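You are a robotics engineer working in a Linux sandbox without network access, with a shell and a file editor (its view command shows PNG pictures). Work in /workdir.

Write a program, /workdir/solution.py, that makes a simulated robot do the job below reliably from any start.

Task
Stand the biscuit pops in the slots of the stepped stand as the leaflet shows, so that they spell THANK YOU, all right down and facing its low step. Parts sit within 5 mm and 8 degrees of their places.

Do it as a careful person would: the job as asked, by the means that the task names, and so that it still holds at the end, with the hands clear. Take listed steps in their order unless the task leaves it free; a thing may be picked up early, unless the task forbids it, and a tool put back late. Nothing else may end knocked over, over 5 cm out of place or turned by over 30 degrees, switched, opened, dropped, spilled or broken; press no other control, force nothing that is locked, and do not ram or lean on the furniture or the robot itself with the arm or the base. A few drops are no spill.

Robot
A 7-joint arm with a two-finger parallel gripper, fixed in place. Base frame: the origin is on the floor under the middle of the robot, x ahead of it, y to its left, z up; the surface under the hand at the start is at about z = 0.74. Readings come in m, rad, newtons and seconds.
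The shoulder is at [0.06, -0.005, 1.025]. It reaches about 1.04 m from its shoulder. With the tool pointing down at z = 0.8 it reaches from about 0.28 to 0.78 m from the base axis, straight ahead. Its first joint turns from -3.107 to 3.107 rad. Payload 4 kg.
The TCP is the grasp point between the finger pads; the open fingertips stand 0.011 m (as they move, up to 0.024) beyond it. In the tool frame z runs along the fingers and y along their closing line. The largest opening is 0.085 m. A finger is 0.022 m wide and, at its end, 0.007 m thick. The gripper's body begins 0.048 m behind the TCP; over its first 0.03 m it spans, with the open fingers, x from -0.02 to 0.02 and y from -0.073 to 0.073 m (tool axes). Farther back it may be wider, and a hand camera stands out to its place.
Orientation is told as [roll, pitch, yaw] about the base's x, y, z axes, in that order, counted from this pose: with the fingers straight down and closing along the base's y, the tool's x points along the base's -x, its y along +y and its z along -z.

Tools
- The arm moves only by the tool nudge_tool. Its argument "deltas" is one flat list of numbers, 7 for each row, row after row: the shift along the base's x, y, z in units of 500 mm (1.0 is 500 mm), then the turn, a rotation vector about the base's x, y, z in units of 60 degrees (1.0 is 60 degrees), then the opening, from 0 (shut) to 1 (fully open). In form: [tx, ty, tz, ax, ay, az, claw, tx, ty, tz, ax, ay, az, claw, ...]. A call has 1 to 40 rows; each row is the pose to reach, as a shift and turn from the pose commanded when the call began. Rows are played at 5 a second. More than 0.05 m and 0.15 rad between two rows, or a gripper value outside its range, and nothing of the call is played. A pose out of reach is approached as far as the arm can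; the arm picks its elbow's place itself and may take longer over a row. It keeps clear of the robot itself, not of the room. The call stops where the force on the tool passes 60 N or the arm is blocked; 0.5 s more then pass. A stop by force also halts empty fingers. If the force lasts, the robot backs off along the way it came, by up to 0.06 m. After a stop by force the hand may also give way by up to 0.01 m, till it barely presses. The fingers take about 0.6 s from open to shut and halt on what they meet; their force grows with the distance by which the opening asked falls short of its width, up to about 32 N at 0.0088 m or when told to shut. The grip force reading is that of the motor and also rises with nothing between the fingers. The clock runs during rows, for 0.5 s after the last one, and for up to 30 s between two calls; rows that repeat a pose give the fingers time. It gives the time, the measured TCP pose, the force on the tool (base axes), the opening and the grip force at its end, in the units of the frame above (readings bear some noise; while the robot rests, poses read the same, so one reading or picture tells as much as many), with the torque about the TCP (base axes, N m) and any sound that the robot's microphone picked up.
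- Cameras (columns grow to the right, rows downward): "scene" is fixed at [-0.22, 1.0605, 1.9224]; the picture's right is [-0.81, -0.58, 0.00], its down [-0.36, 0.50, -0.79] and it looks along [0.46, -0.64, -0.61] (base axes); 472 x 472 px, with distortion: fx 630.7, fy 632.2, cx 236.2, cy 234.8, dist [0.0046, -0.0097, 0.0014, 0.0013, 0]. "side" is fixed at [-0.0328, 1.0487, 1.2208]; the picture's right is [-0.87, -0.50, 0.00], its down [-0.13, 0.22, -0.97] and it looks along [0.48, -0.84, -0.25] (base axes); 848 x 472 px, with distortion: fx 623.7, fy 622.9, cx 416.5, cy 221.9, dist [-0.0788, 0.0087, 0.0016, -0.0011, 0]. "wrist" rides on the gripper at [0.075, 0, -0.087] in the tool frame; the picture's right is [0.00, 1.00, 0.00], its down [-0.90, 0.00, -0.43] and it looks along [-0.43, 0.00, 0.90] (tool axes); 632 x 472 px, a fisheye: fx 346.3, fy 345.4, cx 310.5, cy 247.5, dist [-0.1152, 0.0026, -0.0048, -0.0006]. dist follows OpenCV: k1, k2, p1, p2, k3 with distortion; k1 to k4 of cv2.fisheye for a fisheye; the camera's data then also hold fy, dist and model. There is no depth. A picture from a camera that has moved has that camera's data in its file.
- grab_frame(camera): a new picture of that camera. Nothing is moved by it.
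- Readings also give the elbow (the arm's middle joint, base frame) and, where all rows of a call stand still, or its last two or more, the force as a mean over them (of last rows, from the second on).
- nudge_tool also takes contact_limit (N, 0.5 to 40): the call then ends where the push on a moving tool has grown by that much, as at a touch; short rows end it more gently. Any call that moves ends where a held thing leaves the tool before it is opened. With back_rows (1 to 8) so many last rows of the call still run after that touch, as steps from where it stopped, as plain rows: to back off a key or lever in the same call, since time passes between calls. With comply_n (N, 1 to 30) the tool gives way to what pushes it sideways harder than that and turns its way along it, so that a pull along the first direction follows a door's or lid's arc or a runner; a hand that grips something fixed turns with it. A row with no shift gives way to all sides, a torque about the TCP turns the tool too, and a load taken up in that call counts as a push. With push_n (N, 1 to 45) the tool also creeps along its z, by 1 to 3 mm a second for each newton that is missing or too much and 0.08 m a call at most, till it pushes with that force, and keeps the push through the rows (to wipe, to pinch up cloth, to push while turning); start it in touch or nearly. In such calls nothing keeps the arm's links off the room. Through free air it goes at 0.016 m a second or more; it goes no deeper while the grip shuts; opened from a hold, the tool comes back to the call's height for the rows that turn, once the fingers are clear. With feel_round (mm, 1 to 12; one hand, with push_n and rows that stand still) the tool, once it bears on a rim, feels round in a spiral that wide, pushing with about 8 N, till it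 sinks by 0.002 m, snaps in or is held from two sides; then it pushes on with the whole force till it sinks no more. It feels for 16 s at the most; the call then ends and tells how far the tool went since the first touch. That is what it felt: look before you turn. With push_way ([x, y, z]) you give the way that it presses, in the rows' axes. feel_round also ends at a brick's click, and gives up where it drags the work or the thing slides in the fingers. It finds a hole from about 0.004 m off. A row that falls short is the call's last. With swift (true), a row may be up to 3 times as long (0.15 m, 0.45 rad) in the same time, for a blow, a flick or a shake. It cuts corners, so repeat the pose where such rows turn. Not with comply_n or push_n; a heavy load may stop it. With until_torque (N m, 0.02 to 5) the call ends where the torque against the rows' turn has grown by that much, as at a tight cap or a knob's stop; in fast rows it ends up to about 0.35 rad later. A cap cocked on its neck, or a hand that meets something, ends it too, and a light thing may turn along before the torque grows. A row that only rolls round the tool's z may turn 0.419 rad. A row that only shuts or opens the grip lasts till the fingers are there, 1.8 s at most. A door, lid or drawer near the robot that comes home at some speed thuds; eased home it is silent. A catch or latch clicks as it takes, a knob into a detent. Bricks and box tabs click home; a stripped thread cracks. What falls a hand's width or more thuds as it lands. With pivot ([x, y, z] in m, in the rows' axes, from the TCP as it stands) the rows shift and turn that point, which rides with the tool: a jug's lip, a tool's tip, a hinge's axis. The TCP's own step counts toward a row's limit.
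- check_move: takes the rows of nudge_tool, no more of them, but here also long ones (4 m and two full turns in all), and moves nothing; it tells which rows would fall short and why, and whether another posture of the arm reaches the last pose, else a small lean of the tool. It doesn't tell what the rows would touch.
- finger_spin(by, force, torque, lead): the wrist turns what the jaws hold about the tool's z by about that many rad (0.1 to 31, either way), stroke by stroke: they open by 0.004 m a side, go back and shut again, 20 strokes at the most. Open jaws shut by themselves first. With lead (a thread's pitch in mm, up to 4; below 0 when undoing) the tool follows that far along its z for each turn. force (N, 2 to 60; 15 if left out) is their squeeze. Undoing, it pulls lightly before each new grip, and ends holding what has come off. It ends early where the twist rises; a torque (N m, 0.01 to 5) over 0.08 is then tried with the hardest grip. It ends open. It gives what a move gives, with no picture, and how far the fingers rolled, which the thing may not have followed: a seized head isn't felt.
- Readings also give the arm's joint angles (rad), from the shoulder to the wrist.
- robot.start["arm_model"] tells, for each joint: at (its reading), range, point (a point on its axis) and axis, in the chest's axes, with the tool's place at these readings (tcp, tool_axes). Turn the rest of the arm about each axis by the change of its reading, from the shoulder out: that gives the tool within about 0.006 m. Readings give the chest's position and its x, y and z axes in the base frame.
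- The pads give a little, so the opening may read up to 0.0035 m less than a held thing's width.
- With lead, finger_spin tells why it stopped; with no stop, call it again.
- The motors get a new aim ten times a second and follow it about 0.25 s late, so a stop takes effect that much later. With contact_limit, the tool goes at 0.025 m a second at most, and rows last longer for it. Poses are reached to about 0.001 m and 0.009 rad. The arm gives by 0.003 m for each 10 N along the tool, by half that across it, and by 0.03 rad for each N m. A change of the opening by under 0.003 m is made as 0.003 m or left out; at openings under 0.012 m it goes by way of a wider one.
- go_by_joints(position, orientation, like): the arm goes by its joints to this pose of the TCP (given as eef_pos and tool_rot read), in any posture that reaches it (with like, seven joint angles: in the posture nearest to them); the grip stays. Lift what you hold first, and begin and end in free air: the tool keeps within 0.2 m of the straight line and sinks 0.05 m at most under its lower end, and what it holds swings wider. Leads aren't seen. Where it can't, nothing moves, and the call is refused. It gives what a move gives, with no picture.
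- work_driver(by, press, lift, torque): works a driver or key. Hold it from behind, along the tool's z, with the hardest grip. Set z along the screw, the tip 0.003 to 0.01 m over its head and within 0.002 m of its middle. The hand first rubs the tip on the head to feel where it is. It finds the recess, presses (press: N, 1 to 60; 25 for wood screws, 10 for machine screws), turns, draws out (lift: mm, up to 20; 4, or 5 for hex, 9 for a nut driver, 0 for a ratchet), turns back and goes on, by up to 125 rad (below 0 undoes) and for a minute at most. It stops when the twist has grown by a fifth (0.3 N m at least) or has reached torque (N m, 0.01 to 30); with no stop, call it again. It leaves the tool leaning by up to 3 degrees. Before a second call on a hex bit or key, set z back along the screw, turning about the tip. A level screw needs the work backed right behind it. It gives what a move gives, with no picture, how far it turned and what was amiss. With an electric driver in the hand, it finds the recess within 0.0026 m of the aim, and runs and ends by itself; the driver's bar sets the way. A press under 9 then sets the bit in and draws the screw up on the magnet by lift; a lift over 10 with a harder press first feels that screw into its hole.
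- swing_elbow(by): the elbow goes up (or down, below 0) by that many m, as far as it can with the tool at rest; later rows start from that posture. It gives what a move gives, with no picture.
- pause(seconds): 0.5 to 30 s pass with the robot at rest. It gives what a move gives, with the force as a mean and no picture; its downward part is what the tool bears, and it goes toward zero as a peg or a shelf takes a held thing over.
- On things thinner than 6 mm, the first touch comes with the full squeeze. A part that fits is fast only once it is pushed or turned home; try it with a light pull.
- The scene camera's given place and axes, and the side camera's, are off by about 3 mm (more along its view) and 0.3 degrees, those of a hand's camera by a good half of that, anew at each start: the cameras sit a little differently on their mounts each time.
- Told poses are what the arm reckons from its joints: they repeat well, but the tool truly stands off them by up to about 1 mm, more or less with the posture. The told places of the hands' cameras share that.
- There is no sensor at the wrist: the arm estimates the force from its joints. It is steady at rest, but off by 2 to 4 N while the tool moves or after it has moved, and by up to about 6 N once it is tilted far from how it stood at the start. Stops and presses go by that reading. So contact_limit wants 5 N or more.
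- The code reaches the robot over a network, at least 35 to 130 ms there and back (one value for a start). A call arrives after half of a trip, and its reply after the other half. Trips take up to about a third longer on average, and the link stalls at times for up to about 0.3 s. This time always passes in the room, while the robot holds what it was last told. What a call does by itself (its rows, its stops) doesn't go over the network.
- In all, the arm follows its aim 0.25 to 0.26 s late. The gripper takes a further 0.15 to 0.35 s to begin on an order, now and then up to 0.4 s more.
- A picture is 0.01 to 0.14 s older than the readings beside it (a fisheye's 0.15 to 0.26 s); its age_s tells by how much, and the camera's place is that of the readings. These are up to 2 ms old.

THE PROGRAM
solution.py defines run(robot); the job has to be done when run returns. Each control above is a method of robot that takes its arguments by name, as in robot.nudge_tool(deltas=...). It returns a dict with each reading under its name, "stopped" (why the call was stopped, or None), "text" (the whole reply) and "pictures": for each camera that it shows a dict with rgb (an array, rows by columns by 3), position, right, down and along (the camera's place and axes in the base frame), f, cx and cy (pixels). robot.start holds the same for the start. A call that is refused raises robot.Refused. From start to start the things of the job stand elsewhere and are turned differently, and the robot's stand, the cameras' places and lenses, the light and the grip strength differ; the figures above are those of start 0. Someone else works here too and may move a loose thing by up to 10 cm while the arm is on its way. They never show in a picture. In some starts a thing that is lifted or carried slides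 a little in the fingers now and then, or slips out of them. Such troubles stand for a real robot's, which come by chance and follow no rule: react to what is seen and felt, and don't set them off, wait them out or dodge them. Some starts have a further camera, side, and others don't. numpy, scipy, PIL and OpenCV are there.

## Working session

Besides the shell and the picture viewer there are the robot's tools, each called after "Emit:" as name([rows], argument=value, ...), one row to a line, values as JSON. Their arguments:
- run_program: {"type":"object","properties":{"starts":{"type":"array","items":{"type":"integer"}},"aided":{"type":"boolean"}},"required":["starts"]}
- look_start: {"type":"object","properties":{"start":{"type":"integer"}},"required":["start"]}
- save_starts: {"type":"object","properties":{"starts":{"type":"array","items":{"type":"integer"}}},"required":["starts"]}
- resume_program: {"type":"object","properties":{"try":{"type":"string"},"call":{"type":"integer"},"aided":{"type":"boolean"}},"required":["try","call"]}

Start 0 reads:
time: 0.0
eef_pos: [0.4493, -0.0946, 1.1049]
tool_rot: [0.0, 0.0, 0.0]
force: [0.0, 0.0, 0.0]
wrist_torque: [0.0, 0.0, 0.0]
opening: 0.0853
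grip_force: 0.0
joint angles: [-0.005, 0.208, 0.305, 1.442, -0.063, 1.503, -2.833]
elbow: [0.1481, -0.006, 1.4359]
chest position: [0.0001, -0.0002, 1.025]
chest axes: [[1.0, 0.0004, 0.0], [-0.0004, 1.0, 0.0], [0.0, 0.0, 1.0]]
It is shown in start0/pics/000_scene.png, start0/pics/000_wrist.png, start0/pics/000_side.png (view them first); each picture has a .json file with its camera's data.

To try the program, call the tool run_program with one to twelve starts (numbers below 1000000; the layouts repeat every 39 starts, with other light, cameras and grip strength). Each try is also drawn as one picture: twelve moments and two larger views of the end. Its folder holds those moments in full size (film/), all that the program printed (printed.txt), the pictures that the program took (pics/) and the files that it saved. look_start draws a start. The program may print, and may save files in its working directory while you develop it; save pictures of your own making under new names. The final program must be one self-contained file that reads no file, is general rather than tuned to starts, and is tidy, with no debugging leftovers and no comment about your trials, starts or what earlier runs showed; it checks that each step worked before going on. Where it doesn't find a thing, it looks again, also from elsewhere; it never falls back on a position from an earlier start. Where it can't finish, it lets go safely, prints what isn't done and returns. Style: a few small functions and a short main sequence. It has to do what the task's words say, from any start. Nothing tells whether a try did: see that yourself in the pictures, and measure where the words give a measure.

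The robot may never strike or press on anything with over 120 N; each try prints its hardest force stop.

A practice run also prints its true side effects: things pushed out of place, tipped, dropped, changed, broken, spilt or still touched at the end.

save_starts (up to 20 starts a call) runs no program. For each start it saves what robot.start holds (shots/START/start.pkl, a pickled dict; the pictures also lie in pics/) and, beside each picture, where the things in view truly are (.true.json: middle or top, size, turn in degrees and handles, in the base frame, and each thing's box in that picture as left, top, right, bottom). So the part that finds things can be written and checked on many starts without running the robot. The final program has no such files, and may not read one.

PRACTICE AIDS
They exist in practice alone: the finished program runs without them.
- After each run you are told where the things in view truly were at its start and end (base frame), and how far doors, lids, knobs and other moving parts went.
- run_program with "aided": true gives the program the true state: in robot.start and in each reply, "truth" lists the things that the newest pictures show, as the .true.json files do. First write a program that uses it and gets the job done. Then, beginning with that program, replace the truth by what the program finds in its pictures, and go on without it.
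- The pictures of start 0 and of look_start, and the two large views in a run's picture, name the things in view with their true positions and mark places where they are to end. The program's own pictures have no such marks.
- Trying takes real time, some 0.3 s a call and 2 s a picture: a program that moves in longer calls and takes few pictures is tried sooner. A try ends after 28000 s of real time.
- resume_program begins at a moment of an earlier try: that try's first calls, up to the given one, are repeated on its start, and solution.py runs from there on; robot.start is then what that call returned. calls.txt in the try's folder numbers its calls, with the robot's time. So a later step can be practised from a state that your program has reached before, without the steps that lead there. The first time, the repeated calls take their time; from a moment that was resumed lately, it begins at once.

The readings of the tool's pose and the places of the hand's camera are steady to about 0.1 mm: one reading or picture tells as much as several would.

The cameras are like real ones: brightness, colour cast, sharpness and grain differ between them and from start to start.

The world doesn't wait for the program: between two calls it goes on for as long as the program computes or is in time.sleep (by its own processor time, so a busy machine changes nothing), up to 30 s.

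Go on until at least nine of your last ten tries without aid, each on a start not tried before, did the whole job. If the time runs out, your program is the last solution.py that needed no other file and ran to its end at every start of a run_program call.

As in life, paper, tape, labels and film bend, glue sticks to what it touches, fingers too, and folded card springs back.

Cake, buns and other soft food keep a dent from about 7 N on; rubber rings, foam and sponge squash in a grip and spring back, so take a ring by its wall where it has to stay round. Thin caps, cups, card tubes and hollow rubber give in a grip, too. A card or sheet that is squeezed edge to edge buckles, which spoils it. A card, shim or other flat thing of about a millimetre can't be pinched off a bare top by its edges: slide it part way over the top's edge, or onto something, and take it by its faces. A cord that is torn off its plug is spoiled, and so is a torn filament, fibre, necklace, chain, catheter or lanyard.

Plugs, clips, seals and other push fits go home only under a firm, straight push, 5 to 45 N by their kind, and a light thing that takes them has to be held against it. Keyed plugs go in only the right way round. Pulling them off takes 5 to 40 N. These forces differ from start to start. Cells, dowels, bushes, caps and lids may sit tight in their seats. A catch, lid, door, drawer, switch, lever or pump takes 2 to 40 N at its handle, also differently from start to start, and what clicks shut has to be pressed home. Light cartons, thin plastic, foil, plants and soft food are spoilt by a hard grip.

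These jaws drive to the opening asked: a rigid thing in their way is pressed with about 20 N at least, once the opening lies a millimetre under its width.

```bash
cd /workdir; ls -laR . | head -60; for f in start0/pics/*.json; do echo $f; cat $f; echo; done; nproc; python3 -V; pip list 2>/dev/null
```

```text
.:
total 16
drwxr-xr-x  4 agent agent 4096 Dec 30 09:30 .
drwxr-xr-x 22 root  root  4096 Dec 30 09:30 ..
drwxr-xr-x  2 agent agent 4096 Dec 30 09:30 pics
drwxr-xr-x  3 agent agent 4096 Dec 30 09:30 start0

./pics:
total 8
drwxr-xr-x 2 agent agent 4096 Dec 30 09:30 .
drwxr-xr-x 4 agent agent 4096 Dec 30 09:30 ..

./start0:
total 12
drwxr-xr-x 3 agent agent 4096 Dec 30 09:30 .
drwxr-xr-x 4 agent agent 4096 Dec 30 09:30 ..
drwxr-xr-x 2 agent agent 4096 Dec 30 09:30 pics

./start0/pics:
total 1180
drwxr-xr-x 2 agent agent   4096 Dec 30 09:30 .
drwxr-xr-x 3 agent agent   4096 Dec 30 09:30 ..
-rw-r--r-- 1 agent agent    276 Jan  1  1970 000_scene.json
-rw-r--r-- 1 agent agent 303380 Jan  1  1970 000_scene.png
-rw-r--r-- 1 agent agent    279 Jan  1  1970 000_side.json
-rw-r--r-- 1 agent agent 446689 Jan  1  1970 000_side.png
-rw-r--r-- 1 agent agent    273 Jan  1  1970 000_wrist.json
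-rw-r--r-- 1 agent agent 427628 Jan  1  1970 000_wrist.png
start0/pics/000_scene.json
{"position": [-0.22, 1.0605, 1.9224], "right": [-0.8134, -0.5817, 0.0], "down": [-0.3558, 0.4975, -0.7911], "along": [0.4602, -0.6435, -0.6117], "f": 630.7, "cx": 236.2, "cy": 234.8, "fy": 632.2, "dist": [0.0046, -0.0097, 0.0014, 0.0013, 0], "model": "radial", "age_s": 0.102}
start0/pics/000_side.json
{"position": [-0.0328, 1.0487, 1.2208], "right": [-0.8674, -0.4977, 0.0], "down": [-0.1266, 0.2206, -0.9671], "along": [0.4813, -0.8388, -0.2543], "f": 623.7, "cx": 416.5, "cy": 221.9, "fy": 622.9, "dist": [-0.0788, 0.0087, 0.0016, -0.0011, 0], "model": "radial", "age_s": 0.106}
start0/pics/000_wrist.json
{"position": [0.3743, -0.0946, 1.1926], "right": [-0.0004, 1.0, -0.0003], "down": [0.9035, 0.0005, 0.4287], "along": [0.4287, -0.0, -0.9035], "f": 346.3, "cx": 310.5, "cy": 247.5, "fy": 345.4, "dist": [-0.1152, 0.0026, -0.0048, -0.0006], "model": "fisheye", "age_s": 0.256}
2
Python 3.13.15
```

View /workdir/start0/pics/000_scene.png

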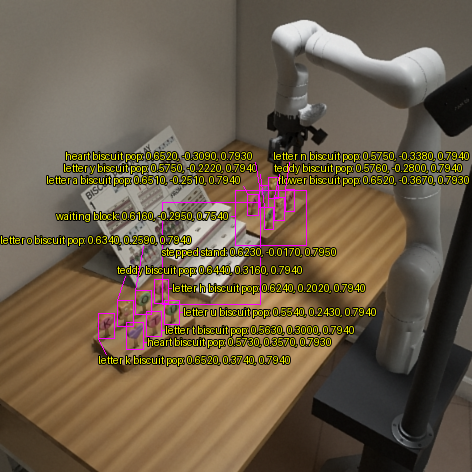

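View /workdir/start0/pics/000_wrist.png

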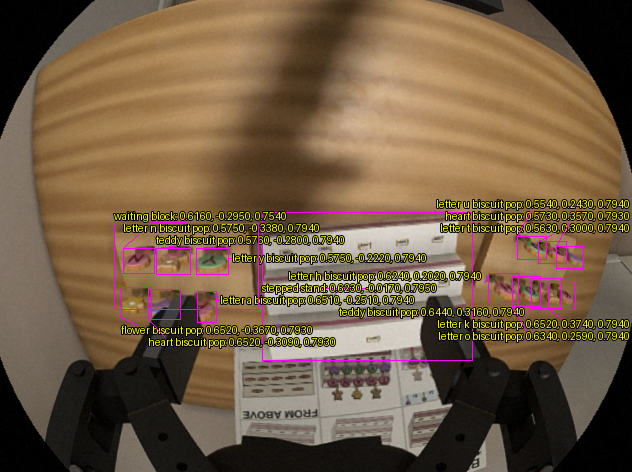

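View /workdir/start0/pics/000_side.png

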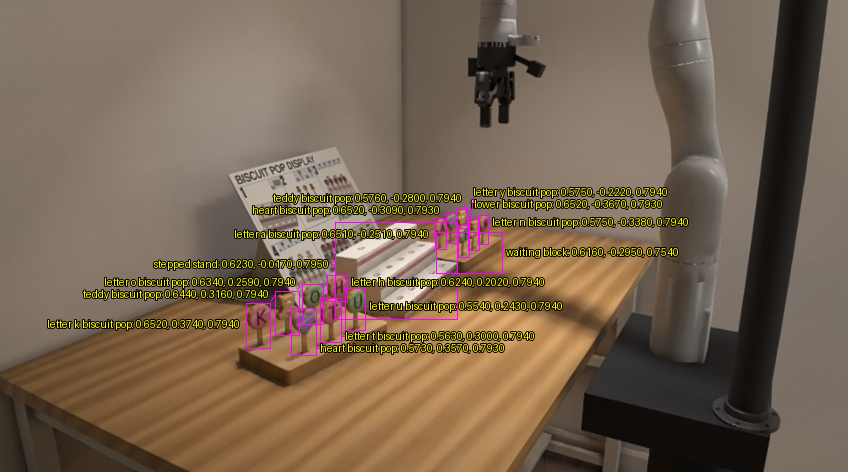

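Emit:
save_starts(starts=[0,1,2,3,4,5,6,7,8,9,10,11,12,13,14,15,16,17,18,19])

```text
shots/0: start.pkl, pics/000_scene.true.json, pics/000_wrist.true.json, pics/000_side.true.json
shots/1: start.pkl, pics/000_scene.true.json, pics/000_wrist.true.json, pics/000_side.true.json
shots/2: start.pkl, pics/000_scene.true.json, pics/000_wrist.true.json, pics/000_side.true.json
shots/3: start.pkl, pics/000_scene.true.json, pics/000_wrist.true.json, pics/000_side.true.json
shots/4: start.pkl, pics/000_scene.true.json, pics/000_wrist.true.json, pics/000_side.true.json
shots/5: start.pkl, pics/000_scene.true.json, pics/000_wrist.true.json, pics/000_side.true.json
shots/6: start.pkl, pics/000_scene.true.json, pics/000_wrist.true.json, pics/000_side.true.json
shots/7: start.pkl, pics/000_scene.true.json, pics/000_wrist.true.json, pics/000_side.true.json
shots/8: start.pkl, pics/000_scene.true.json, pics/000_wrist.true.json, pics/000_side.true.json
shots/9: start.pkl, pics/000_scene.true.json, pics/000_wrist.true.json, pics/000_side.true.json
shots/10: start.pkl, pics/000_scene.true.json, pics/000_wrist.true.json, pics/000_side.true.json
shots/11: start.pkl, pics/000_scene.true.json, pics/000_wrist.true.json, pics/000_side.true.json
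shots/12: start.pkl, pics/000_scene.true.json, pics/000_wrist.true.json, pics/000_side.true.json
shots/13: start.pkl, pics/000_scene.true.json, pics/000_wrist.true.json, pics/000_side.true.json
shots/14: start.pkl, pics/000_scene.true.json, pics/000_wrist.true.json, pics/000_side.true.json
shots/15: start.pkl, pics/000_scene.true.json, pics/000_wrist.true.json, pics/000_side.true.json
shots/16: start.pkl, pics/000_scene.true.json, pics/000_wrist.true.json, pics/000_side.true.json
shots/17: start.pkl, pics/000_scene.true.json, pics/000_wrist.true.json, pics/000_side.true.json
shots/18: start.pkl, pics/000_scene.true.json, pics/000_wrist.true.json, pics/000_side.true.json
shots/19: start.pkl, pics/000_scene.true.json, pics/000_wrist.true.json, pics/000_side.true.json
```

Emit:
look_start(start=1)

```text
time: 0.0
eef_pos: [0.4203, 0.1039, 1.1086]
tool_rot: [0.002, -0.001, 0.0]
force: [0.0, 0.0, 0.0]
wrist_torque: [0.0, 0.0, 0.0]
opening: 0.0851
grip_force: 0.1
joint angles: [-0.506, 0.279, -1.042, 1.475, 0.239, 1.524, 2.611]
elbow: [0.152, -0.061, 1.431]
chest position: [-0.0, 0.0001, 1.0248]
chest axes: [[1.0, 0.0004, 0.0], [-0.0004, 1.0, 0.0], [0.0, 0.0, 1.0]]
pictures: runs/002_start1/pics/000_scene.png, runs/002_start1/pics/000_wrist.png, runs/002_start1/pics/000_side.png
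```

Emit:
save_starts(starts=[20,21,22,23,24,25,26,27,28,29,30,31,32,33,34,35,36,37,38,39])

```text
shots/20: start.pkl, pics/000_scene.true.json, pics/000_wrist.true.json, pics/000_side.true.json
shots/21: start.pkl, pics/000_scene.true.json, pics/000_wrist.true.json, pics/000_side.true.json
shots/22: start.pkl, pics/000_scene.true.json, pics/000_wrist.true.json, pics/000_side.true.json
shots/23: start.pkl, pics/000_scene.true.json, pics/000_wrist.true.json, pics/000_side.true.json
shots/24: start.pkl, pics/000_scene.true.json, pics/000_wrist.true.json, pics/000_side.true.json
shots/25: start.pkl, pics/000_scene.true.json, pics/000_wrist.true.json, pics/000_side.true.json
shots/26: start.pkl, pics/000_scene.true.json, pics/000_wrist.true.json, pics/000_side.true.json
shots/27: start.pkl, pics/000_scene.true.json, pics/000_wrist.true.json, pics/000_side.true.json
shots/28: start.pkl, pics/000_scene.true.json, pics/000_wrist.true.json, pics/000_side.true.json
shots/29: start.pkl, pics/000_scene.true.json, pics/000_wrist.true.json, pics/000_side.true.json
shots/30: start.pkl, pics/000_scene.true.json, pics/000_wrist.true.json, pics/000_side.true.json
shots/31: start.pkl, pics/000_scene.true.json, pics/000_wrist.true.json, pics/000_side.true.json
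shots/32: start.pkl, pics/000_scene.true.json, pics/000_wrist.true.json, pics/000_side.true.json
shots/33: start.pkl, pics/000_scene.true.json, pics/000_wrist.true.json, pics/000_side.true.json
shots/34: start.pkl, pics/000_scene.true.json, pics/000_wrist.true.json, pics/000_side.true.json
shots/35: start.pkl, pics/000_scene.true.json, pics/000_wrist.true.json, pics/000_side.true.json
shots/36: start.pkl, pics/000_scene.true.json, pics/000_wrist.true.json, pics/000_side.true.json
shots/37: start.pkl, pics/000_scene.true.json, pics/000_wrist.true.json, pics/000_side.true.json
shots/38: start.pkl, pics/000_scene.true.json, pics/000_wrist.true.json, pics/000_side.true.json
shots/39: start.pkl, pics/000_scene.true.json, pics/000_wrist.true.json, pics/000_side.true.json
```

```bash
cd /workdir; ls -R shots/0; cat shots/0/pics/000_wrist.true.json; echo; cat shots/0/pics/000_scene.true.json; python3 -c "
import pickle
d=pickle.load(open('shots/0/start.pkl','rb'))
for k,v in d.items():
    if k=='pictures':
        for c,p in v.items(): print(c,{kk:(vv if kk!='rgb' else vv.shape) for kk,vv in p.items()})
    else: print(k,v)
"; python3 -c "import cv2,scipy,numpy;print(cv2.__version__,scipy.__version__,numpy.__version__)"; python3 -c "import matplotlib" ; python3 -c "import torch"; which gcc g++; free -g
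```

```text
shots/0:
pics
start.pkl

shots/0/pics:
000_scene.json
000_scene.png
000_scene.true.json
000_side.json
000_side.png
000_side.true.json
000_wrist.json
000_wrist.png
000_wrist.true.json
{"time_s": 0.0, "things": [{"name": "stepped stand", "centre": [0.623, -0.017, 0.795], "size": [0.28, 0.15, 0.11], "yaw": -84.0, "tilt": 0, "foot_top_z": [0.74, 0.85], "box": [262, 212, 472, 360]}, {"name": "teddy biscuit pop", "centre": [0.644, 0.316, 0.794], "size": [0.044, 0.009, 0.096], "yaw": -99.0, "tilt": 2, "foot_top_z": [0.746, 0.842], "box": [531, 278, 561, 308]}, {"name": "flower biscuit pop", "centre": [0.652, -0.367, 0.793], "size": [0.044, 0.009, 0.094], "yaw": -90.0, "tilt": 2, "foot_top_z": [0.746, 0.84], "box": [121, 287, 151, 317]}, {"name": "teddy biscuit pop", "centre": [0.576, -0.28, 0.794], "size": [0.044, 0.009, 0.096], "yaw": -90.0, "tilt": 2, "foot_top_z": [0.746, 0.842], "box": [156, 248, 190, 274]}, {"name": "letter t biscuit pop", "centre": [0.563, 0.3, 0.794], "size": [0.044, 0.011, 0.096], "yaw": -99.0, "tilt": 2, "foot_top_z": [0.746, 0.842], "box": [538, 241, 566, 263]}, {"name": "letter h biscuit pop", "centre": [0.624, 0.202, 0.794], "size": [0.044, 0.011, 0.096], "yaw": -99.0, "tilt": 2, "foot_top_z": [0.746, 0.842], "box": [488, 273, 518, 303]}, {"name": "letter a biscuit pop", "centre": [0.651, -0.251, 0.794], "size": [0.044, 0.011, 0.096], "yaw": -90.0, "tilt": 2, "foot_top_z": [0.746, 0.842], "box": [197, 291, 216, 322]}, {"name": "letter n biscuit pop", "centre": [0.575, -0.338, 0.794], "size": [0.044, 0.011, 0.096], "yaw": -90.0, "tilt": 2, "foot_top_z": [0.746, 0.842], "box": [123, 248, 154, 273]}, {"name": "letter k biscuit pop", "centre": [0.652, 0.374, 0.794], "size": [0.044, 0.011, 0.096], "yaw": -99.0, "tilt": 2, "foot_top_z": [0.746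, 0.842], "box": [548, 281, 575, 309]}, {"name": "heart biscuit pop", "centre": [0.573, 0.357, 0.793], "size": [0.045, 0.009, 0.094], "yaw": -99.0, "tilt": 2, "foot_top_z": [0.746, 0.841], "box": [556, 246, 583, 268]}, {"name": "letter y biscuit pop", "centre": [0.575, -0.222, 0.794], "size": [0.044, 0.011, 0.096], "yaw": -90.0, "tilt": 2, "foot_top_z": [0.746, 0.842], "box": [196, 248, 228, 274]}, {"name": "letter o biscuit pop", "centre": [0.634, 0.259, 0.794], "size": [0.044, 0.011, 0.096], "yaw": -99.0, "tilt": 2, "foot_top_z": [0.746, 0.842], "box": [512, 276, 540, 306]}, {"name": "letter u biscuit pop", "centre": [0.554, 0.243, 0.794], "size": [0.044, 0.011, 0.096], "yaw": -99.0, "tilt": 2, "foot_top_z": [0.746, 0.842], "box": [517, 236, 546, 259]}, {"name": "heart biscuit pop", "centre": [0.652, -0.309, 0.793], "size": [0.045, 0.009, 0.094], "yaw": -90.0, "tilt": 2, "foot_top_z": [0.746, 0.841], "box": [148, 289, 180, 319]}, {"name": "waiting block", "centre": [0.616, -0.295, 0.754], "size": [0.23, 0.13, 0.028], "yaw": -90.0, "tilt": 0, "foot_top_z": [0.74, 0.768], "box": [114, 223, 258, 309]}]}
{"time_s": 0.0, "things": [{"name": "stepped stand", "centre": [0.623, -0.017, 0.795], "size": [0.28, 0.15, 0.11], "yaw": -84.0, "tilt": 0, "foot_top_z": [0.74, 0.85], "box": [162, 202, 260, 304]}, {"name": "teddy biscuit pop", "centre": [0.644, 0.316, 0.794], "size": [0.044, 0.009, 0.096], "yaw": -99.0, "tilt": 2, "foot_top_z": [0.746, 0.842], "box": [117, 300, 133, 326]}, {"name": "flower biscuit pop", "centre": [0.652, -0.367, 0.793], "size": [0.044, 0.009, 0.094], "yaw": -90.0, "tilt": 2, "foot_top_z": [0.746, 0.84], "box": [268, 177, 278, 198]}, {"name": "teddy biscuit pop", "centre": [0.576, -0.28, 0.794], "size": [0.044, 0.009, 0.096], "yaw": -90.0, "tilt": 2, "foot_top_z":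 [0.746, 0.842], "box": [274, 197, 284, 220]}, {"name": "letter t biscuit pop", "centre": [0.563, 0.3, 0.794], "size": [0.044, 0.011, 0.096], "yaw": -99.0, "tilt": 2, "foot_top_z": [0.746, 0.842], "box": [146, 311, 161, 336]}, {"name": "letter h biscuit pop", "centre": [0.624, 0.202, 0.794], "size": [0.044, 0.011, 0.096], "yaw": -99.0, "tilt": 2, "foot_top_z": [0.746, 0.842], "box": [154, 279, 168, 303]}, {"name": "letter a biscuit pop", "centre": [0.651, -0.251, 0.794], "size": [0.044, 0.011, 0.096], "yaw": -90.0, "tilt": 2, "foot_top_z": [0.746, 0.842], "box": [247, 194, 258, 215]}, {"name": "letter n biscuit pop", "centre": [0.575, -0.338, 0.794], "size": [0.044, 0.011, 0.096], "yaw": -90.0, "tilt": 2, "foot_top_z": [0.746, 0.842], "box": [285, 189, 294, 211]}, {"name": "letter k biscuit pop", "centre": [0.652, 0.374, 0.794], "size": [0.044, 0.011, 0.096], "yaw": -99.0, "tilt": 2, "foot_top_z": [0.746, 0.842], "box": [98, 313, 114, 338]}, {"name": "heart biscuit pop", "centre": [0.573, 0.357, 0.793], "size": [0.045, 0.009, 0.094], "yaw": -99.0, "tilt": 2, "foot_top_z": [0.746, 0.841], "box": [126, 322, 143, 349]}, {"name": "letter y biscuit pop", "centre": [0.575, -0.222, 0.794], "size": [0.044, 0.011, 0.096], "yaw": -90.0, "tilt": 2, "foot_top_z": [0.746, 0.842], "box": [264, 207, 273, 229]}, {"name": "letter o biscuit pop", "centre": [0.634, 0.259, 0.794], "size": [0.044, 0.011, 0.096], "yaw": -99.0, "tilt": 2, "foot_top_z": [0.746, 0.842], "box": [135, 290, 151, 314]}, {"name": "letter u biscuit pop", "centre": [0.554, 0.243, 0.794], "size": [0.044, 0.011, 0.096], "yaw": -99.0, "tilt": 2, "foot_top_z": [0.746, 0.842], "box": [164, 300, 179, 324]}, {"name": "heart biscuit pop", "centre": [0.652, -0.309, 0.793], "size": [0.045, 0.009, 0.094], "yaw": -90.0, "tilt": 2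, "foot_top_z": [0.746, 0.841], "box": [259, 185, 268, 207]}, {"name": "waiting block", "centre": [0.616, -0.295, 0.754], "size": [0.23, 0.13, 0.028], "yaw": -90.0, "tilt": 0, "foot_top_z": [0.74, 0.768], "box": [235, 190, 306, 245]}]}stopped None
text time: 0.0
eef_pos: [0.4493, -0.0946, 1.1049]
tool_rot: [0.0, 0.0, 0.0]
force: [0.0, 0.0, 0.0]
wrist_torque: [0.0, 0.0, 0.0]
opening: 0.0853
grip_force: 0.0
joint angles: [-0.005, 0.208, 0.305, 1.442, -0.063, 1.503, -2.833]
elbow: [0.1481, -0.006, 1.4359]
chest position: [0.0001, -0.0002, 1.025]
chest axes: [[1.0, 0.0004, 0.0], [-0.0004, 1.0, 0.0], [0.0, 0.0, 1.0]]
time 0.0
eef_pos [0.4493, -0.0946, 1.1049]
tool_rot [0.0, 0.0, 0.0]
force [0.0, 0.0, 0.0]
wrist_torque [0.0, 0.0, 0.0]
opening 0.0853
grip_force 0.0
joint angles [-0.005, 0.208, 0.305, 1.442, -0.063, 1.503, -2.833]
elbow [0.1481, -0.006, 1.4359]
chest position [0.0001, -0.0002, 1.025]
chest axes [[1.0, 0.0004, 0.0], [-0.0004, 1.0, 0.0], [0.0, 0.0, 1.0]]
scene {'position': array([-0.22  ,  1.0605,  1.9224]), 'right': array([-0.8134, -0.5817,  0.    ]), 'down': array([-0.3558,  0.4975, -0.7911]), 'along': array([ 0.4602, -0.6435, -0.6117]), 'f': 630.7, 'cx': 236.2, 'cy': 234.8, 'fy': 632.2, 'dist': array([ 0.0046, -0.0097,  0.0014,  0.0013,  0.    ]), 'model': 'radial', 'age_s': 0.102, 'rgb': (472, 472, 3)}
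wrist {'position': array([ 0.3743, -0.0946,  1.1926]), 'right': array([-4.e-04,  1.e+00, -3.e-04]), 'down': array([9.035e-01, 5.000e-04, 4.287e-01]), 'along': array([ 0.4287, -0.    , -0.9035]), 'f': 346.3, 'cx': 310.5, 'cy': 247.5, 'fy': 345.4, 'dist': array([-0.1152,  0.0026, -0.0048, -0.0006]), 'model': 'fisheye', 'age_s': 0.256, 'rgb': (472, 632, 3)}
side {'position': array([-0.0328,  1.0487,  1.2208]), 'right': array([-0.8674, -0.4977,  0.    ]), 'down': array([-0.1266,  0.2206, -0.9671]), 'along': array([ 0.4813, -0.8388, -0.2543]), 'f': 623.7, 'cx': 416.5, 'cy': 221.9, 'fy': 622.9, 'dist': array([-0.0788,  0.0087,  0.0016, -0.0011,  0.    ]), 'model': 'radial', 'age_s': 0.106, 'rgb': (472, 848, 3)}
arm_model {'at': [-0.00593, 0.20682, 0.30491, 1.44129, -0.06248, 1.50255, -2.83302], 'range': [[-3.05433, 3.05433], [-2.19911, 2.19911], [-3.05433, 3.05433], [0.03491, 2.53073], [-3.05433, 3.05433], [-2.04204, 2.04204], [-3.05433, 3.05433]], 'point': [[0.06, 0.0, -0.1284], [0.06, -0.0054, 0.0], [0.1031, -0.012, 0.2059], [0.1483, -0.0062, 0.4114], [0.3483, -0.0633, 0.3969], [0.449, -0.0953, 0.3897], [0.4492, -0.095, 0.2222]], 'axis': [[0.0, 0.0, 1.0], [0.0059, 1.0, 0.0], [-0.2054, 0.0012, -0.9787], [0.2993, 0.9522, -0.0616], [-0.9505, 0.3032, 0.0678], [0.304, 0.9527, 0.0006], [-0.0006, -0.0004, 1.0]], 'slides': [False, False, False, False, False, False, False], 'tcp': [0.4492, -0.095, 0.0802], 'tool_axes': [[-1.0, 0.0002, -0.0006], [0.0002, 1.0, 0.0004], [0.0006, 0.0004, -1.0]]}
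4.12.0 1.16.1 2.3.5
               total        used        free      shared  buff/cache   available
Mem:               3           0           3           0           0           3
Swap:              0           0           0Traceback (most recent call last):
  File "<string>", line 1, in <module>
    import matplotlib
ModuleNotFoundError: No module named 'matplotlib'
Traceback (most recent call last):
  File "<string>", line 1, in <module>
    import torch
ModuleNotFoundError: No module named 'torch'
which: no gcc in (/usr/local/sbin:/usr/local/bin:/usr/sbin:/usr/bin:/sbin:/bin)
which: no g++ in (/usr/local/sbin:/usr/local/bin:/usr/sbin:/usr/bin:/sbin:/bin)
```

```bash
cd /workdir; mkdir -p tmp; cat > tmp/sum.py <<'E'
import json,glob,pickle
for s in range(40):
    th={}
    for c in ['scene','wrist','side']:
        try: d=json.load(open(f'shots/{s}/pics/000_{c}.true.json'))
        except: continue
        for t in d['things']: th[(t['name'],tuple(t['centre']))]=t
    st=pickle.load(open(f'shots/{s}/start.pkl','rb'))
    print(s,st['eef_pos'],list(st['pictures']))
    for k,t in th.items():
        if 'pop' not in t['name']: print('   ',t['name'],t['centre'],t['size'],t['yaw'])
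    print('   ',[ (t['name'].replace(' biscuit pop','').replace('letter ',''),t['yaw']) for t in th.values() if 'pop' in t['name']])
E
python3 tmp/sum.py
python3 -c "
import cv2
a=cv2.imread('shots/0/pics/000_side.png')[130:400,200:530]
cv2.imwrite('tmp/a.png',cv2.resize(a,None,fx=4,fy=4,interpolation=cv2.INTER_CUBIC))
a=cv2.imread('shots/0/pics/000_wrist.png')[200:472,100:600][::-1,::-1]
cv2.imwrite('tmp/b.png',cv2.resize(a,None,fx=3,fy=3,interpolation=cv2.INTER_CUBIC))
"
```

```text
0 [0.4493, -0.0946, 1.1049] ['scene', 'wrist', 'side']
    stepped stand [0.623, -0.017, 0.795] [0.28, 0.15, 0.11] -84.0
    waiting block [0.616, -0.295, 0.754] [0.23, 0.13, 0.028] -90.0
    [('teddy', -99.0), ('flower', -90.0), ('teddy', -90.0), ('t', -99.0), ('h', -99.0), ('a', -90.0), ('n', -90.0), ('k', -99.0), ('heart', -99.0), ('y', -90.0), ('o', -99.0), ('u', -99.0), ('heart', -90.0)]
1 [0.4203, 0.1039, 1.1086] ['scene', 'wrist', 'side']
    stepped stand [0.633, 0.008, 0.795] [0.28, 0.15, 0.11] -89.0
    drying block [0.605, 0.289, 0.754] [0.23, 0.13, 0.028] -93.0
    [('teddy', -93.0), ('flower', -90.0), ('teddy', -90.0), ('t', -93.0), ('h', -93.0), ('a', -90.0), ('n', -90.0), ('k', -93.0), ('heart', -93.0), ('y', -90.0), ('o', -93.0), ('u', -93.0), ('heart', -90.0)]
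2 [0.4086, 0.1193, 1.0587] ['scene', 'wrist', 'side']
    stepped stand [0.64, -0.051, 0.795] [0.28, 0.15, 0.11] -98.0
    drying block [0.653, 0.239, 0.754] [0.23, 0.13, 0.028] -88.0
    [('teddy', -88.0), ('flower', -76.0), ('teddy', -76.0), ('t', -88.0), ('h', -88.0), ('a', -76.0), ('n', -76.0), ('k', -88.0), ('heart', -88.0), ('y', -76.0), ('o', -88.0), ('u', -88.0), ('heart', -76.0)]
3 [0.4609, 0.0134, 1.0282] ['scene', 'wrist', 'side']
    stepped stand [0.676, -0.063, 0.795] [0.28, 0.15, 0.11] -98.0
    drying block [0.666, 0.241, 0.754] [0.23, 0.13, 0.028] -94.0
    [('teddy', -94.0), ('flower', -90.0), ('teddy', -90.0), ('t', -94.0), ('h', -94.0), ('a', -90.0), ('n', -90.0), ('k', -94.0), ('heart', -94.0), ('y', -90.0), ('o', -94.0), ('u', -94.0), ('heart', -90.0)]
4 [0.4292, -0.0687, 1.064] ['scene', 'wrist', 'side']
    stepped stand [0.601, 0.098, 0.795] [0.28, 0.15, 0.11] -95.0
    waiting block [0.616, -0.195, 0.754] [0.23, 0.13, 0.028] -90.0
    [('teddy', -89.0), ('flower', -90.0), ('teddy', -90.0), ('t', -89.0), ('h', -89.0), ('a', -90.0), ('n', -90.0), ('k', -89.0), ('heart', -89.0), ('y', -90.0), ('o', -89.0), ('u', -89.0), ('heart', -90.0)]
5 [0.4562, -0.2956, 1.0246] ['scene', 'wrist', 'side']
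    stepped stand [0.667, 0.041, 0.795] [0.28, 0.15, 0.11] -98.0
    waiting block [0.666, -0.245, 0.754] [0.23, 0.13, 0.028] -90.0
    [('teddy', -82.0), ('flower', -90.0), ('teddy', -90.0), ('t', -82.0), ('h', -82.0), ('a', -90.0), ('n', -90.0), ('k', -82.0), ('heart', -82.0), ('y', -90.0), ('o', -82.0), ('u', -82.0), ('heart', -90.0)]
6 [0.3418, 0.3087, 1.0802] ['scene', 'wrist', 'side']
    stepped stand [0.617, -0.009, 0.795] [0.28, 0.15, 0.11] -92.0
    [('teddy', -90.0), ('flower', -90.0), ('teddy', -90.0), ('t', -90.0), ('h', -90.0), ('a', -90.0), ('n', -90.0), ('k', -90.0), ('heart', -90.0), ('y', -90.0), ('o', -90.0), ('u', -90.0), ('heart', -90.0)]
7 [0.4362, 0.1446, 1.0664] ['scene', 'wrist', 'side']
    stepped stand [0.562, 0.103, 0.795] [0.28, 0.15, 0.11] -91.0
    drying block [0.616, 0.385, 0.754] [0.23, 0.13, 0.028] -90.0
    [('teddy', -90.0), ('flower', -90.0), ('teddy', -90.0), ('t', -90.0), ('h', -90.0), ('a', -90.0), ('n', -90.0), ('k', -90.0), ('heart', -90.0), ('y', -90.0), ('o', -90.0), ('u', -90.0), ('heart', -90.0)]
8 [0.4326, -0.1418, 1.0644] ['scene', 'wrist', 'side']
    stepped stand [0.633, 0.037, 0.795] [0.28, 0.15, 0.11] -98.0
    waiting block [0.666, -0.245, 0.754] [0.23, 0.13, 0.028] -90.0
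    [('teddy', -88.0), ('flower', -90.0), ('teddy', -90.0), ('t', -88.0), ('h', -88.0), ('a', -90.0), ('n', -90.0), ('k', -88.0), ('heart', -88.0), ('y', -90.0), ('o', -88.0), ('u', -88.0), ('heart', -90.0)]
9 [0.3061, 0.3209, 1.0625] ['scene', 'wrist', 'side']
    stepped stand [0.625, 0.045, 0.795] [0.28, 0.15, 0.11] -88.0
    drying block [0.588, 0.335, 0.754] [0.23, 0.13, 0.028] -86.0
    [('teddy', -86.0), ('flower', -85.0), ('teddy', -85.0), ('t', -86.0), ('h', -86.0), ('a', -85.0), ('n', -85.0), ('k', -86.0), ('heart', -86.0), ('y', -85.0), ('o', -86.0), ('u', -86.0), ('heart', -85.0)]
10 [0.513, 0.1797, 1.0905] ['scene', 'wrist', 'side']
    stepped stand [0.599, 0.002, 0.795] [0.28, 0.15, 0.11] -102.0
    drying block [0.609, 0.294, 0.754] [0.23, 0.13, 0.028] -87.0
    [('teddy', -87.0), ('flower', -89.0), ('teddy', -89.0), ('t', -87.0), ('h', -87.0), ('a', -89.0), ('n', -89.0), ('k', -87.0), ('heart', -87.0), ('y', -89.0), ('o', -87.0), ('u', -87.0), ('heart', -89.0)]
11 [0.4716, -0.2697, 1.0207] ['scene', 'wrist', 'side']
    stepped stand [0.676, 0.042, 0.795] [0.28, 0.15, 0.11] -89.0
    waiting block [0.666, -0.245, 0.754] [0.23, 0.13, 0.028] -90.0
    [('teddy', -87.0), ('flower', -90.0), ('teddy', -90.0), ('t', -87.0), ('h', -87.0), ('a', -90.0), ('n', -90.0), ('k', -87.0), ('heart', -87.0), ('y', -90.0), ('o', -87.0), ('u', -87.0), ('heart', -90.0)]
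12 [0.4972, -0.1002, 1.0498] ['scene', 'wrist', 'side']
    stepped stand [0.635, -0.009, 0.795] [0.28, 0.15, 0.11] -81.0
    waiting block [0.612, -0.297, 0.754] [0.23, 0.13, 0.028] -85.0
    [('teddy', -90.0), ('flower', -85.0), ('teddy', -85.0), ('t', -90.0), ('h', -90.0), ('a', -85.0), ('n', -85.0), ('k', -90.0), ('heart', -90.0), ('y', -85.0), ('o', -90.0), ('u', -90.0), ('heart', -85.0), ('pop display leaflet', -95.0)]
13 [0.4187, 0.1886, 1.0313] ['scene', 'wrist', 'side']
    stepped stand [0.564, -0.101, 0.795] [0.28, 0.15, 0.11] -87.0
    drying block [0.588, 0.178, 0.754] [0.23, 0.13, 0.028] -91.0
    [('teddy', -91.0), ('flower', -90.0), ('teddy', -90.0), ('t', -91.0), ('h', -91.0), ('a', -90.0), ('n', -90.0), ('k', -91.0), ('heart', -91.0), ('y', -90.0), ('o', -91.0), ('u', -91.0), ('heart', -90.0)]
14 [0.4919, 0.1465, 1.0419] ['scene', 'wrist', 'side']
    stepped stand [0.612, -0.011, 0.795] [0.28, 0.15, 0.11] -82.0
    drying block [0.609, 0.278, 0.754] [0.23, 0.13, 0.028] -93.0
    [('teddy', -93.0), ('flower', -92.0), ('teddy', -92.0), ('t', -93.0), ('h', -93.0), ('a', -92.0), ('n', -92.0), ('k', -93.0), ('heart', -93.0), ('y', -92.0), ('o', -93.0), ('u', -93.0), ('heart', -92.0), ('pop display leaflet', -94.0)]
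15 [0.403, 0.2401, 1.0904] ['scene', 'wrist', 'side']
    stepped stand [0.631, 0.047, 0.795] [0.28, 0.15, 0.11] -79.0
    drying block [0.66, 0.342, 0.754] [0.23, 0.13, 0.028] -91.0
    [('teddy', -91.0), ('flower', -90.0), ('teddy', -90.0), ('t', -91.0), ('h', -91.0), ('a', -90.0), ('n', -90.0), ('k', -91.0), ('heart', -91.0), ('y', -90.0), ('o', -91.0), ('u', -91.0), ('heart', -90.0)]
16 [0.4573, 0.2938, 1.059] ['scene', 'wrist', 'side']
    stepped stand [0.641, -0.059, 0.795] [0.28, 0.15, 0.11] -92.0
    drying block [0.633, 0.233, 0.754] [0.23, 0.13, 0.028] -95.0
    [('teddy', -95.0), ('flower', -83.0), ('teddy', -83.0), ('t', -95.0), ('h', -95.0), ('a', -83.0), ('n', -83.0), ('k', -95.0), ('heart', -95.0), ('y', -83.0), ('o', -95.0), ('u', -95.0), ('heart', -83.0)]
17 [0.4736, -0.266, 1.0692] ['scene', 'wrist', 'side']
    stepped stand [0.617, 0.031, 0.795] [0.28, 0.15, 0.11] -87.0
    waiting block [0.666, -0.245, 0.754] [0.23, 0.13, 0.028] -90.0
    [('teddy', -110.0), ('flower', -90.0), ('teddy', -90.0), ('t', -110.0), ('h', -110.0), ('a', -90.0), ('n', -90.0), ('k', -110.0), ('heart', -110.0), ('y', -90.0), ('o', -110.0), ('u', -110.0), ('heart', -90.0)]
18 [0.5372, -0.0804, 1.0364] ['scene', 'wrist', 'side']
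    stepped stand [0.599, -0.067, 0.795] [0.28, 0.15, 0.11] -85.0
    waiting block [0.604, -0.348, 0.754] [0.23, 0.13, 0.028] -90.0
    [('teddy', -83.0), ('flower', -90.0), ('teddy', -90.0), ('t', -83.0), ('h', -83.0), ('a', -90.0), ('n', -90.0), ('k', -83.0), ('heart', -83.0), ('y', -90.0), ('o', -83.0), ('u', -83.0), ('heart', -90.0), ('pop display leaflet', -99.0)]
19 [0.3293, -0.3212, 1.0895] ['scene', 'wrist', 'side']
    stepped stand [0.674, -0.058, 0.795] [0.28, 0.15, 0.11] -100.0
    [('teddy', -97.0), ('flower', -88.0), ('teddy', -88.0), ('t', -97.0), ('h', -97.0), ('a', -88.0), ('n', -88.0), ('k', -97.0), ('heart', -97.0), ('y', -88.0), ('o', -97.0), ('u', -97.0), ('heart', -88.0)]
20 [0.4877, 0.2399, 1.0596] ['scene', 'wrist', 'side']
    stepped stand [0.616, 0.095, 0.795] [0.28, 0.15, 0.11] -103.0
    drying block [0.602, 0.385, 0.754] [0.23, 0.13, 0.028] -86.0
    [('teddy', -86.0), ('flower', -90.0), ('teddy', -90.0), ('t', -86.0), ('h', -86.0), ('a', -90.0), ('n', -90.0), ('k', -86.0), ('heart', -86.0), ('y', -90.0), ('o', -86.0), ('u', -86.0), ('heart', -90.0)]
21 [0.3929, -0.2391, 1.1246] ['scene', 'wrist', 'side']
    stepped stand [0.676, 0.048, 0.795] [0.28, 0.15, 0.11] -82.0
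    waiting block [0.642, -0.241, 0.754] [0.23, 0.13, 0.028] -87.0
    [('teddy', -107.0), ('flower', -87.0), ('teddy', -87.0), ('t', -107.0), ('h', -107.0), ('a', -87.0), ('n', -87.0), ('k', -107.0), ('heart', -107.0), ('y', -87.0), ('o', -107.0), ('u', -107.0), ('heart', -87.0)]
22 [0.4369, 0.1436, 1.0641] ['scene', 'wrist', 'side']
    stepped stand [0.643, 0.083, 0.795] [0.28, 0.15, 0.11] -92.0
    drying block [0.627, 0.375, 0.754] [0.23, 0.13, 0.028] -79.0
    [('teddy', -79.0), ('flower', -90.0), ('teddy', -90.0), ('t', -79.0), ('h', -79.0), ('a', -90.0), ('n', -90.0), ('k', -79.0), ('heart', -79.0), ('y', -90.0), ('o', -79.0), ('u', -79.0), ('heart', -90.0)]
23 [0.3962, -0.2334, 1.1064] ['scene', 'wrist', 'side']
    stepped stand [0.586, 0.048, 0.795] [0.28, 0.15, 0.11] -95.0
    waiting block [0.616, -0.245, 0.754] [0.23, 0.13, 0.028] -90.0
    [('teddy', -82.0), ('flower', -90.0), ('teddy', -90.0), ('t', -82.0), ('h', -82.0), ('a', -90.0), ('n', -90.0), ('k', -82.0), ('heart', -82.0), ('y', -90.0), ('o', -82.0), ('u', -82.0), ('heart', -90.0)]
24 [0.3523, -0.2665, 1.0966] ['scene', 'wrist', 'side']
    stepped stand [0.664, -0.006, 0.795] [0.28, 0.15, 0.11] -79.0
    [('teddy', -97.0), ('flower', -75.0), ('teddy', -75.0), ('t', -97.0), ('h', -97.0), ('a', -75.0), ('n', -75.0), ('k', -97.0), ('heart', -97.0), ('y', -75.0), ('o', -97.0), ('u', -97.0), ('heart', -75.0)]
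25 [0.336, 0.3194, 1.1001] ['scene', 'wrist', 'side']
    stepped stand [0.654, 0.002, 0.795] [0.28, 0.15, 0.11] -97.0
    [('teddy', -90.0), ('flower', -84.0), ('teddy', -84.0), ('t', -90.0), ('h', -90.0), ('a', -84.0), ('n', -84.0), ('k', -90.0), ('heart', -90.0), ('y', -84.0), ('o', -90.0), ('u', -90.0), ('heart', -84.0)]
26 [0.4959, -0.0199, 1.0209] ['scene', 'wrist', 'side']
    stepped stand [0.592, 0.047, 0.795] [0.28, 0.15, 0.11] -90.0
    waiting block [0.592, -0.247, 0.754] [0.23, 0.13, 0.028] -81.0
    [('teddy', -91.0), ('flower', -81.0), ('teddy', -81.0), ('t', -91.0), ('h', -91.0), ('a', -81.0), ('n', -81.0), ('k', -91.0), ('heart', -91.0), ('y', -81.0), ('o', -91.0), ('u', -91.0), ('heart', -81.0), ('pop display leaflet', -91.0)]
27 [0.4861, -0.2429, 1.0277] ['scene', 'wrist', 'side']
    stepped stand [0.6, 0.046, 0.795] [0.28, 0.15, 0.11] -98.0
    waiting block [0.595, -0.246, 0.754] [0.23, 0.13, 0.028] -92.0
    [('teddy', -103.0), ('flower', -92.0), ('teddy', -92.0), ('t', -103.0), ('h', -103.0), ('a', -92.0), ('n', -92.0), ('k', -103.0), ('heart', -103.0), ('y', -92.0), ('o', -103.0), ('u', -103.0), ('heart', -92.0)]
28 [0.3584, -0.2883, 1.0372] ['scene', 'wrist', 'side']
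    stepped stand [0.563, -0.04, 0.795] [0.28, 0.15, 0.11] -90.0
    waiting block [0.595, -0.342, 0.754] [0.23, 0.13, 0.028] -98.0
    [('teddy', -85.0), ('flower', -98.0), ('teddy', -98.0), ('t', -85.0), ('h', -85.0), ('a', -98.0), ('n', -98.0), ('k', -85.0), ('heart', -85.0), ('y', -98.0), ('o', -85.0), ('u', -85.0), ('heart', -98.0)]
29 [0.4284, -0.1711, 1.0841] ['scene', 'wrist', 'side']
    stepped stand [0.612, -0.056, 0.795] [0.28, 0.15, 0.11] -105.0
    waiting block [0.616, -0.345, 0.754] [0.23, 0.13, 0.028] -90.0
    [('teddy', -90.0), ('flower', -90.0), ('teddy', -90.0), ('t', -90.0), ('h', -90.0), ('a', -90.0), ('n', -90.0), ('k', -90.0), ('heart', -90.0), ('y', -90.0), ('o', -90.0), ('u', -90.0), ('heart', -90.0)]
30 [0.4275, -0.1319, 1.0886] ['scene', 'wrist', 'side']
    stepped stand [0.671, 0.086, 0.795] [0.28, 0.15, 0.11] -97.0
    waiting block [0.666, -0.195, 0.754] [0.23, 0.13, 0.028] -90.0
    [('teddy', -96.0), ('flower', -90.0), ('teddy', -90.0), ('t', -96.0), ('h', -96.0), ('a', -90.0), ('n', -90.0), ('k', -96.0), ('heart', -96.0), ('y', -90.0), ('o', -96.0), ('u', -96.0), ('heart', -90.0)]
31 [0.4137, -0.2007, 1.0741] ['scene', 'wrist', 'side']
    stepped stand [0.579, -0.048, 0.795] [0.28, 0.15, 0.11] -95.0
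    waiting block [0.616, -0.345, 0.754] [0.23, 0.13, 0.028] -90.0
    [('teddy', -96.0), ('flower', -90.0), ('teddy', -90.0), ('t', -96.0), ('h', -96.0), ('a', -90.0), ('n', -90.0), ('k', -96.0), ('heart', -96.0), ('y', -90.0), ('o', -96.0), ('u', -96.0), ('heart', -90.0)]
32 [0.4218, 0.1826, 1.1015] ['scene', 'wrist', 'side']
    stepped stand [0.643, 0.001, 0.795] [0.28, 0.15, 0.11] -80.0
    drying block [0.652, 0.29, 0.754] [0.23, 0.13, 0.028] -92.0
    [('teddy', -92.0), ('flower', -88.0), ('teddy', -88.0), ('t', -92.0), ('h', -92.0), ('a', -88.0), ('n', -88.0), ('k', -92.0), ('heart', -92.0), ('y', -88.0), ('o', -92.0), ('u', -92.0), ('heart', -88.0)]
33 [0.5142, 0.02, 1.0197] ['scene', 'wrist', 'side']
    stepped stand [0.622, 0.05, 0.795] [0.28, 0.15, 0.11] -92.0
    waiting block [0.649, -0.253, 0.754] [0.23, 0.13, 0.028] -65.0
    drying block [0.635, 0.344, 0.754] [0.23, 0.13, 0.028] -88.0
    [('teddy', -88.0), ('flower', -65.0), ('teddy', -65.0), ('t', -88.0), ('h', -88.0), ('a', -65.0), ('n', -65.0), ('k', -88.0), ('heart', -88.0), ('y', -65.0), ('o', -88.0), ('u', -88.0), ('heart', -65.0)]
34 [0.3739, -0.2677, 1.1245] ['scene', 'wrist', 'side']
    stepped stand [0.579, -0.113, 0.795] [0.28, 0.15, 0.11] -89.0
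    [('teddy', -95.0), ('flower', -90.0), ('teddy', -90.0), ('t', -95.0), ('h', -95.0), ('a', -90.0), ('n', -90.0), ('k', -95.0), ('heart', -95.0), ('y', -90.0), ('o', -95.0), ('u', -95.0), ('heart', -90.0)]
35 [0.4459, -0.1123, 1.0885] ['scene', 'wrist', 'side']
    stepped stand [0.62, 0.091, 0.795] [0.28, 0.15, 0.11] -86.0
    waiting block [0.668, -0.199, 0.754] [0.23, 0.13, 0.028] -77.0
    [('teddy', -84.0), ('flower', -77.0), ('teddy', -77.0), ('t', -84.0), ('h', -84.0), ('a', -77.0), ('n', -77.0), ('k', -84.0), ('heart', -84.0), ('y', -77.0), ('o', -84.0), ('u', -84.0), ('heart', -77.0)]
36 [0.3949, 0.2842, 1.1084] ['scene', 'wrist', 'side']
    stepped stand [0.626, 0.04, 0.795] [0.28, 0.15, 0.11] -99.0
    drying block [0.604, 0.337, 0.754] [0.23, 0.13, 0.028] -86.0
    [('teddy', -86.0), ('flower', -90.0), ('teddy', -90.0), ('t', -86.0), ('h', -86.0), ('a', -90.0), ('n', -90.0), ('k', -86.0), ('heart', -86.0), ('y', -90.0), ('o', -86.0), ('u', -86.0), ('heart', -90.0)]
37 [0.322, 0.3286, 1.0516] ['scene', 'wrist', 'side']
    stepped stand [0.607, 0.095, 0.795] [0.28, 0.15, 0.11] -89.0
    drying block [0.585, 0.376, 0.754] [0.23, 0.13, 0.028] -86.0
    [('teddy', -86.0), ('flower', -99.0), ('teddy', -99.0), ('t', -86.0), ('h', -86.0), ('a', -99.0), ('n', -99.0), ('k', -86.0), ('heart', -86.0), ('y', -99.0), ('o', -86.0), ('u', -86.0), ('heart', -99.0)]
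38 [0.3923, -0.2402, 1.1245] ['scene', 'wrist', 'side']
    stepped stand [0.625, 0.086, 0.795] [0.28, 0.15, 0.11] -83.0
    waiting block [0.616, -0.195, 0.754] [0.23, 0.13, 0.028] -90.0
    [('teddy', -79.0), ('flower', -90.0), ('teddy', -90.0), ('t', -79.0), ('h', -79.0), ('a', -90.0), ('n', -90.0), ('k', -79.0), ('heart', -79.0), ('y', -90.0), ('o', -79.0), ('u', -79.0), ('heart', -90.0)]
39 [0.4074, 0.2131, 1.1191] ['scene', 'wrist', 'side']
    stepped stand [0.623, -0.017, 0.795] [0.28, 0.15, 0.11] -84.0
    drying block [0.604, 0.293, 0.754] [0.23, 0.13, 0.028] -99.0
    [('teddy', -99.0), ('flower', -90.0), ('teddy', -90.0), ('t', -99.0), ('h', -99.0), ('a', -90.0), ('n', -90.0), ('k', -99.0), ('heart', -99.0), ('y', -90.0), ('o', -99.0), ('u', -99.0), ('heart', -90.0)]
```

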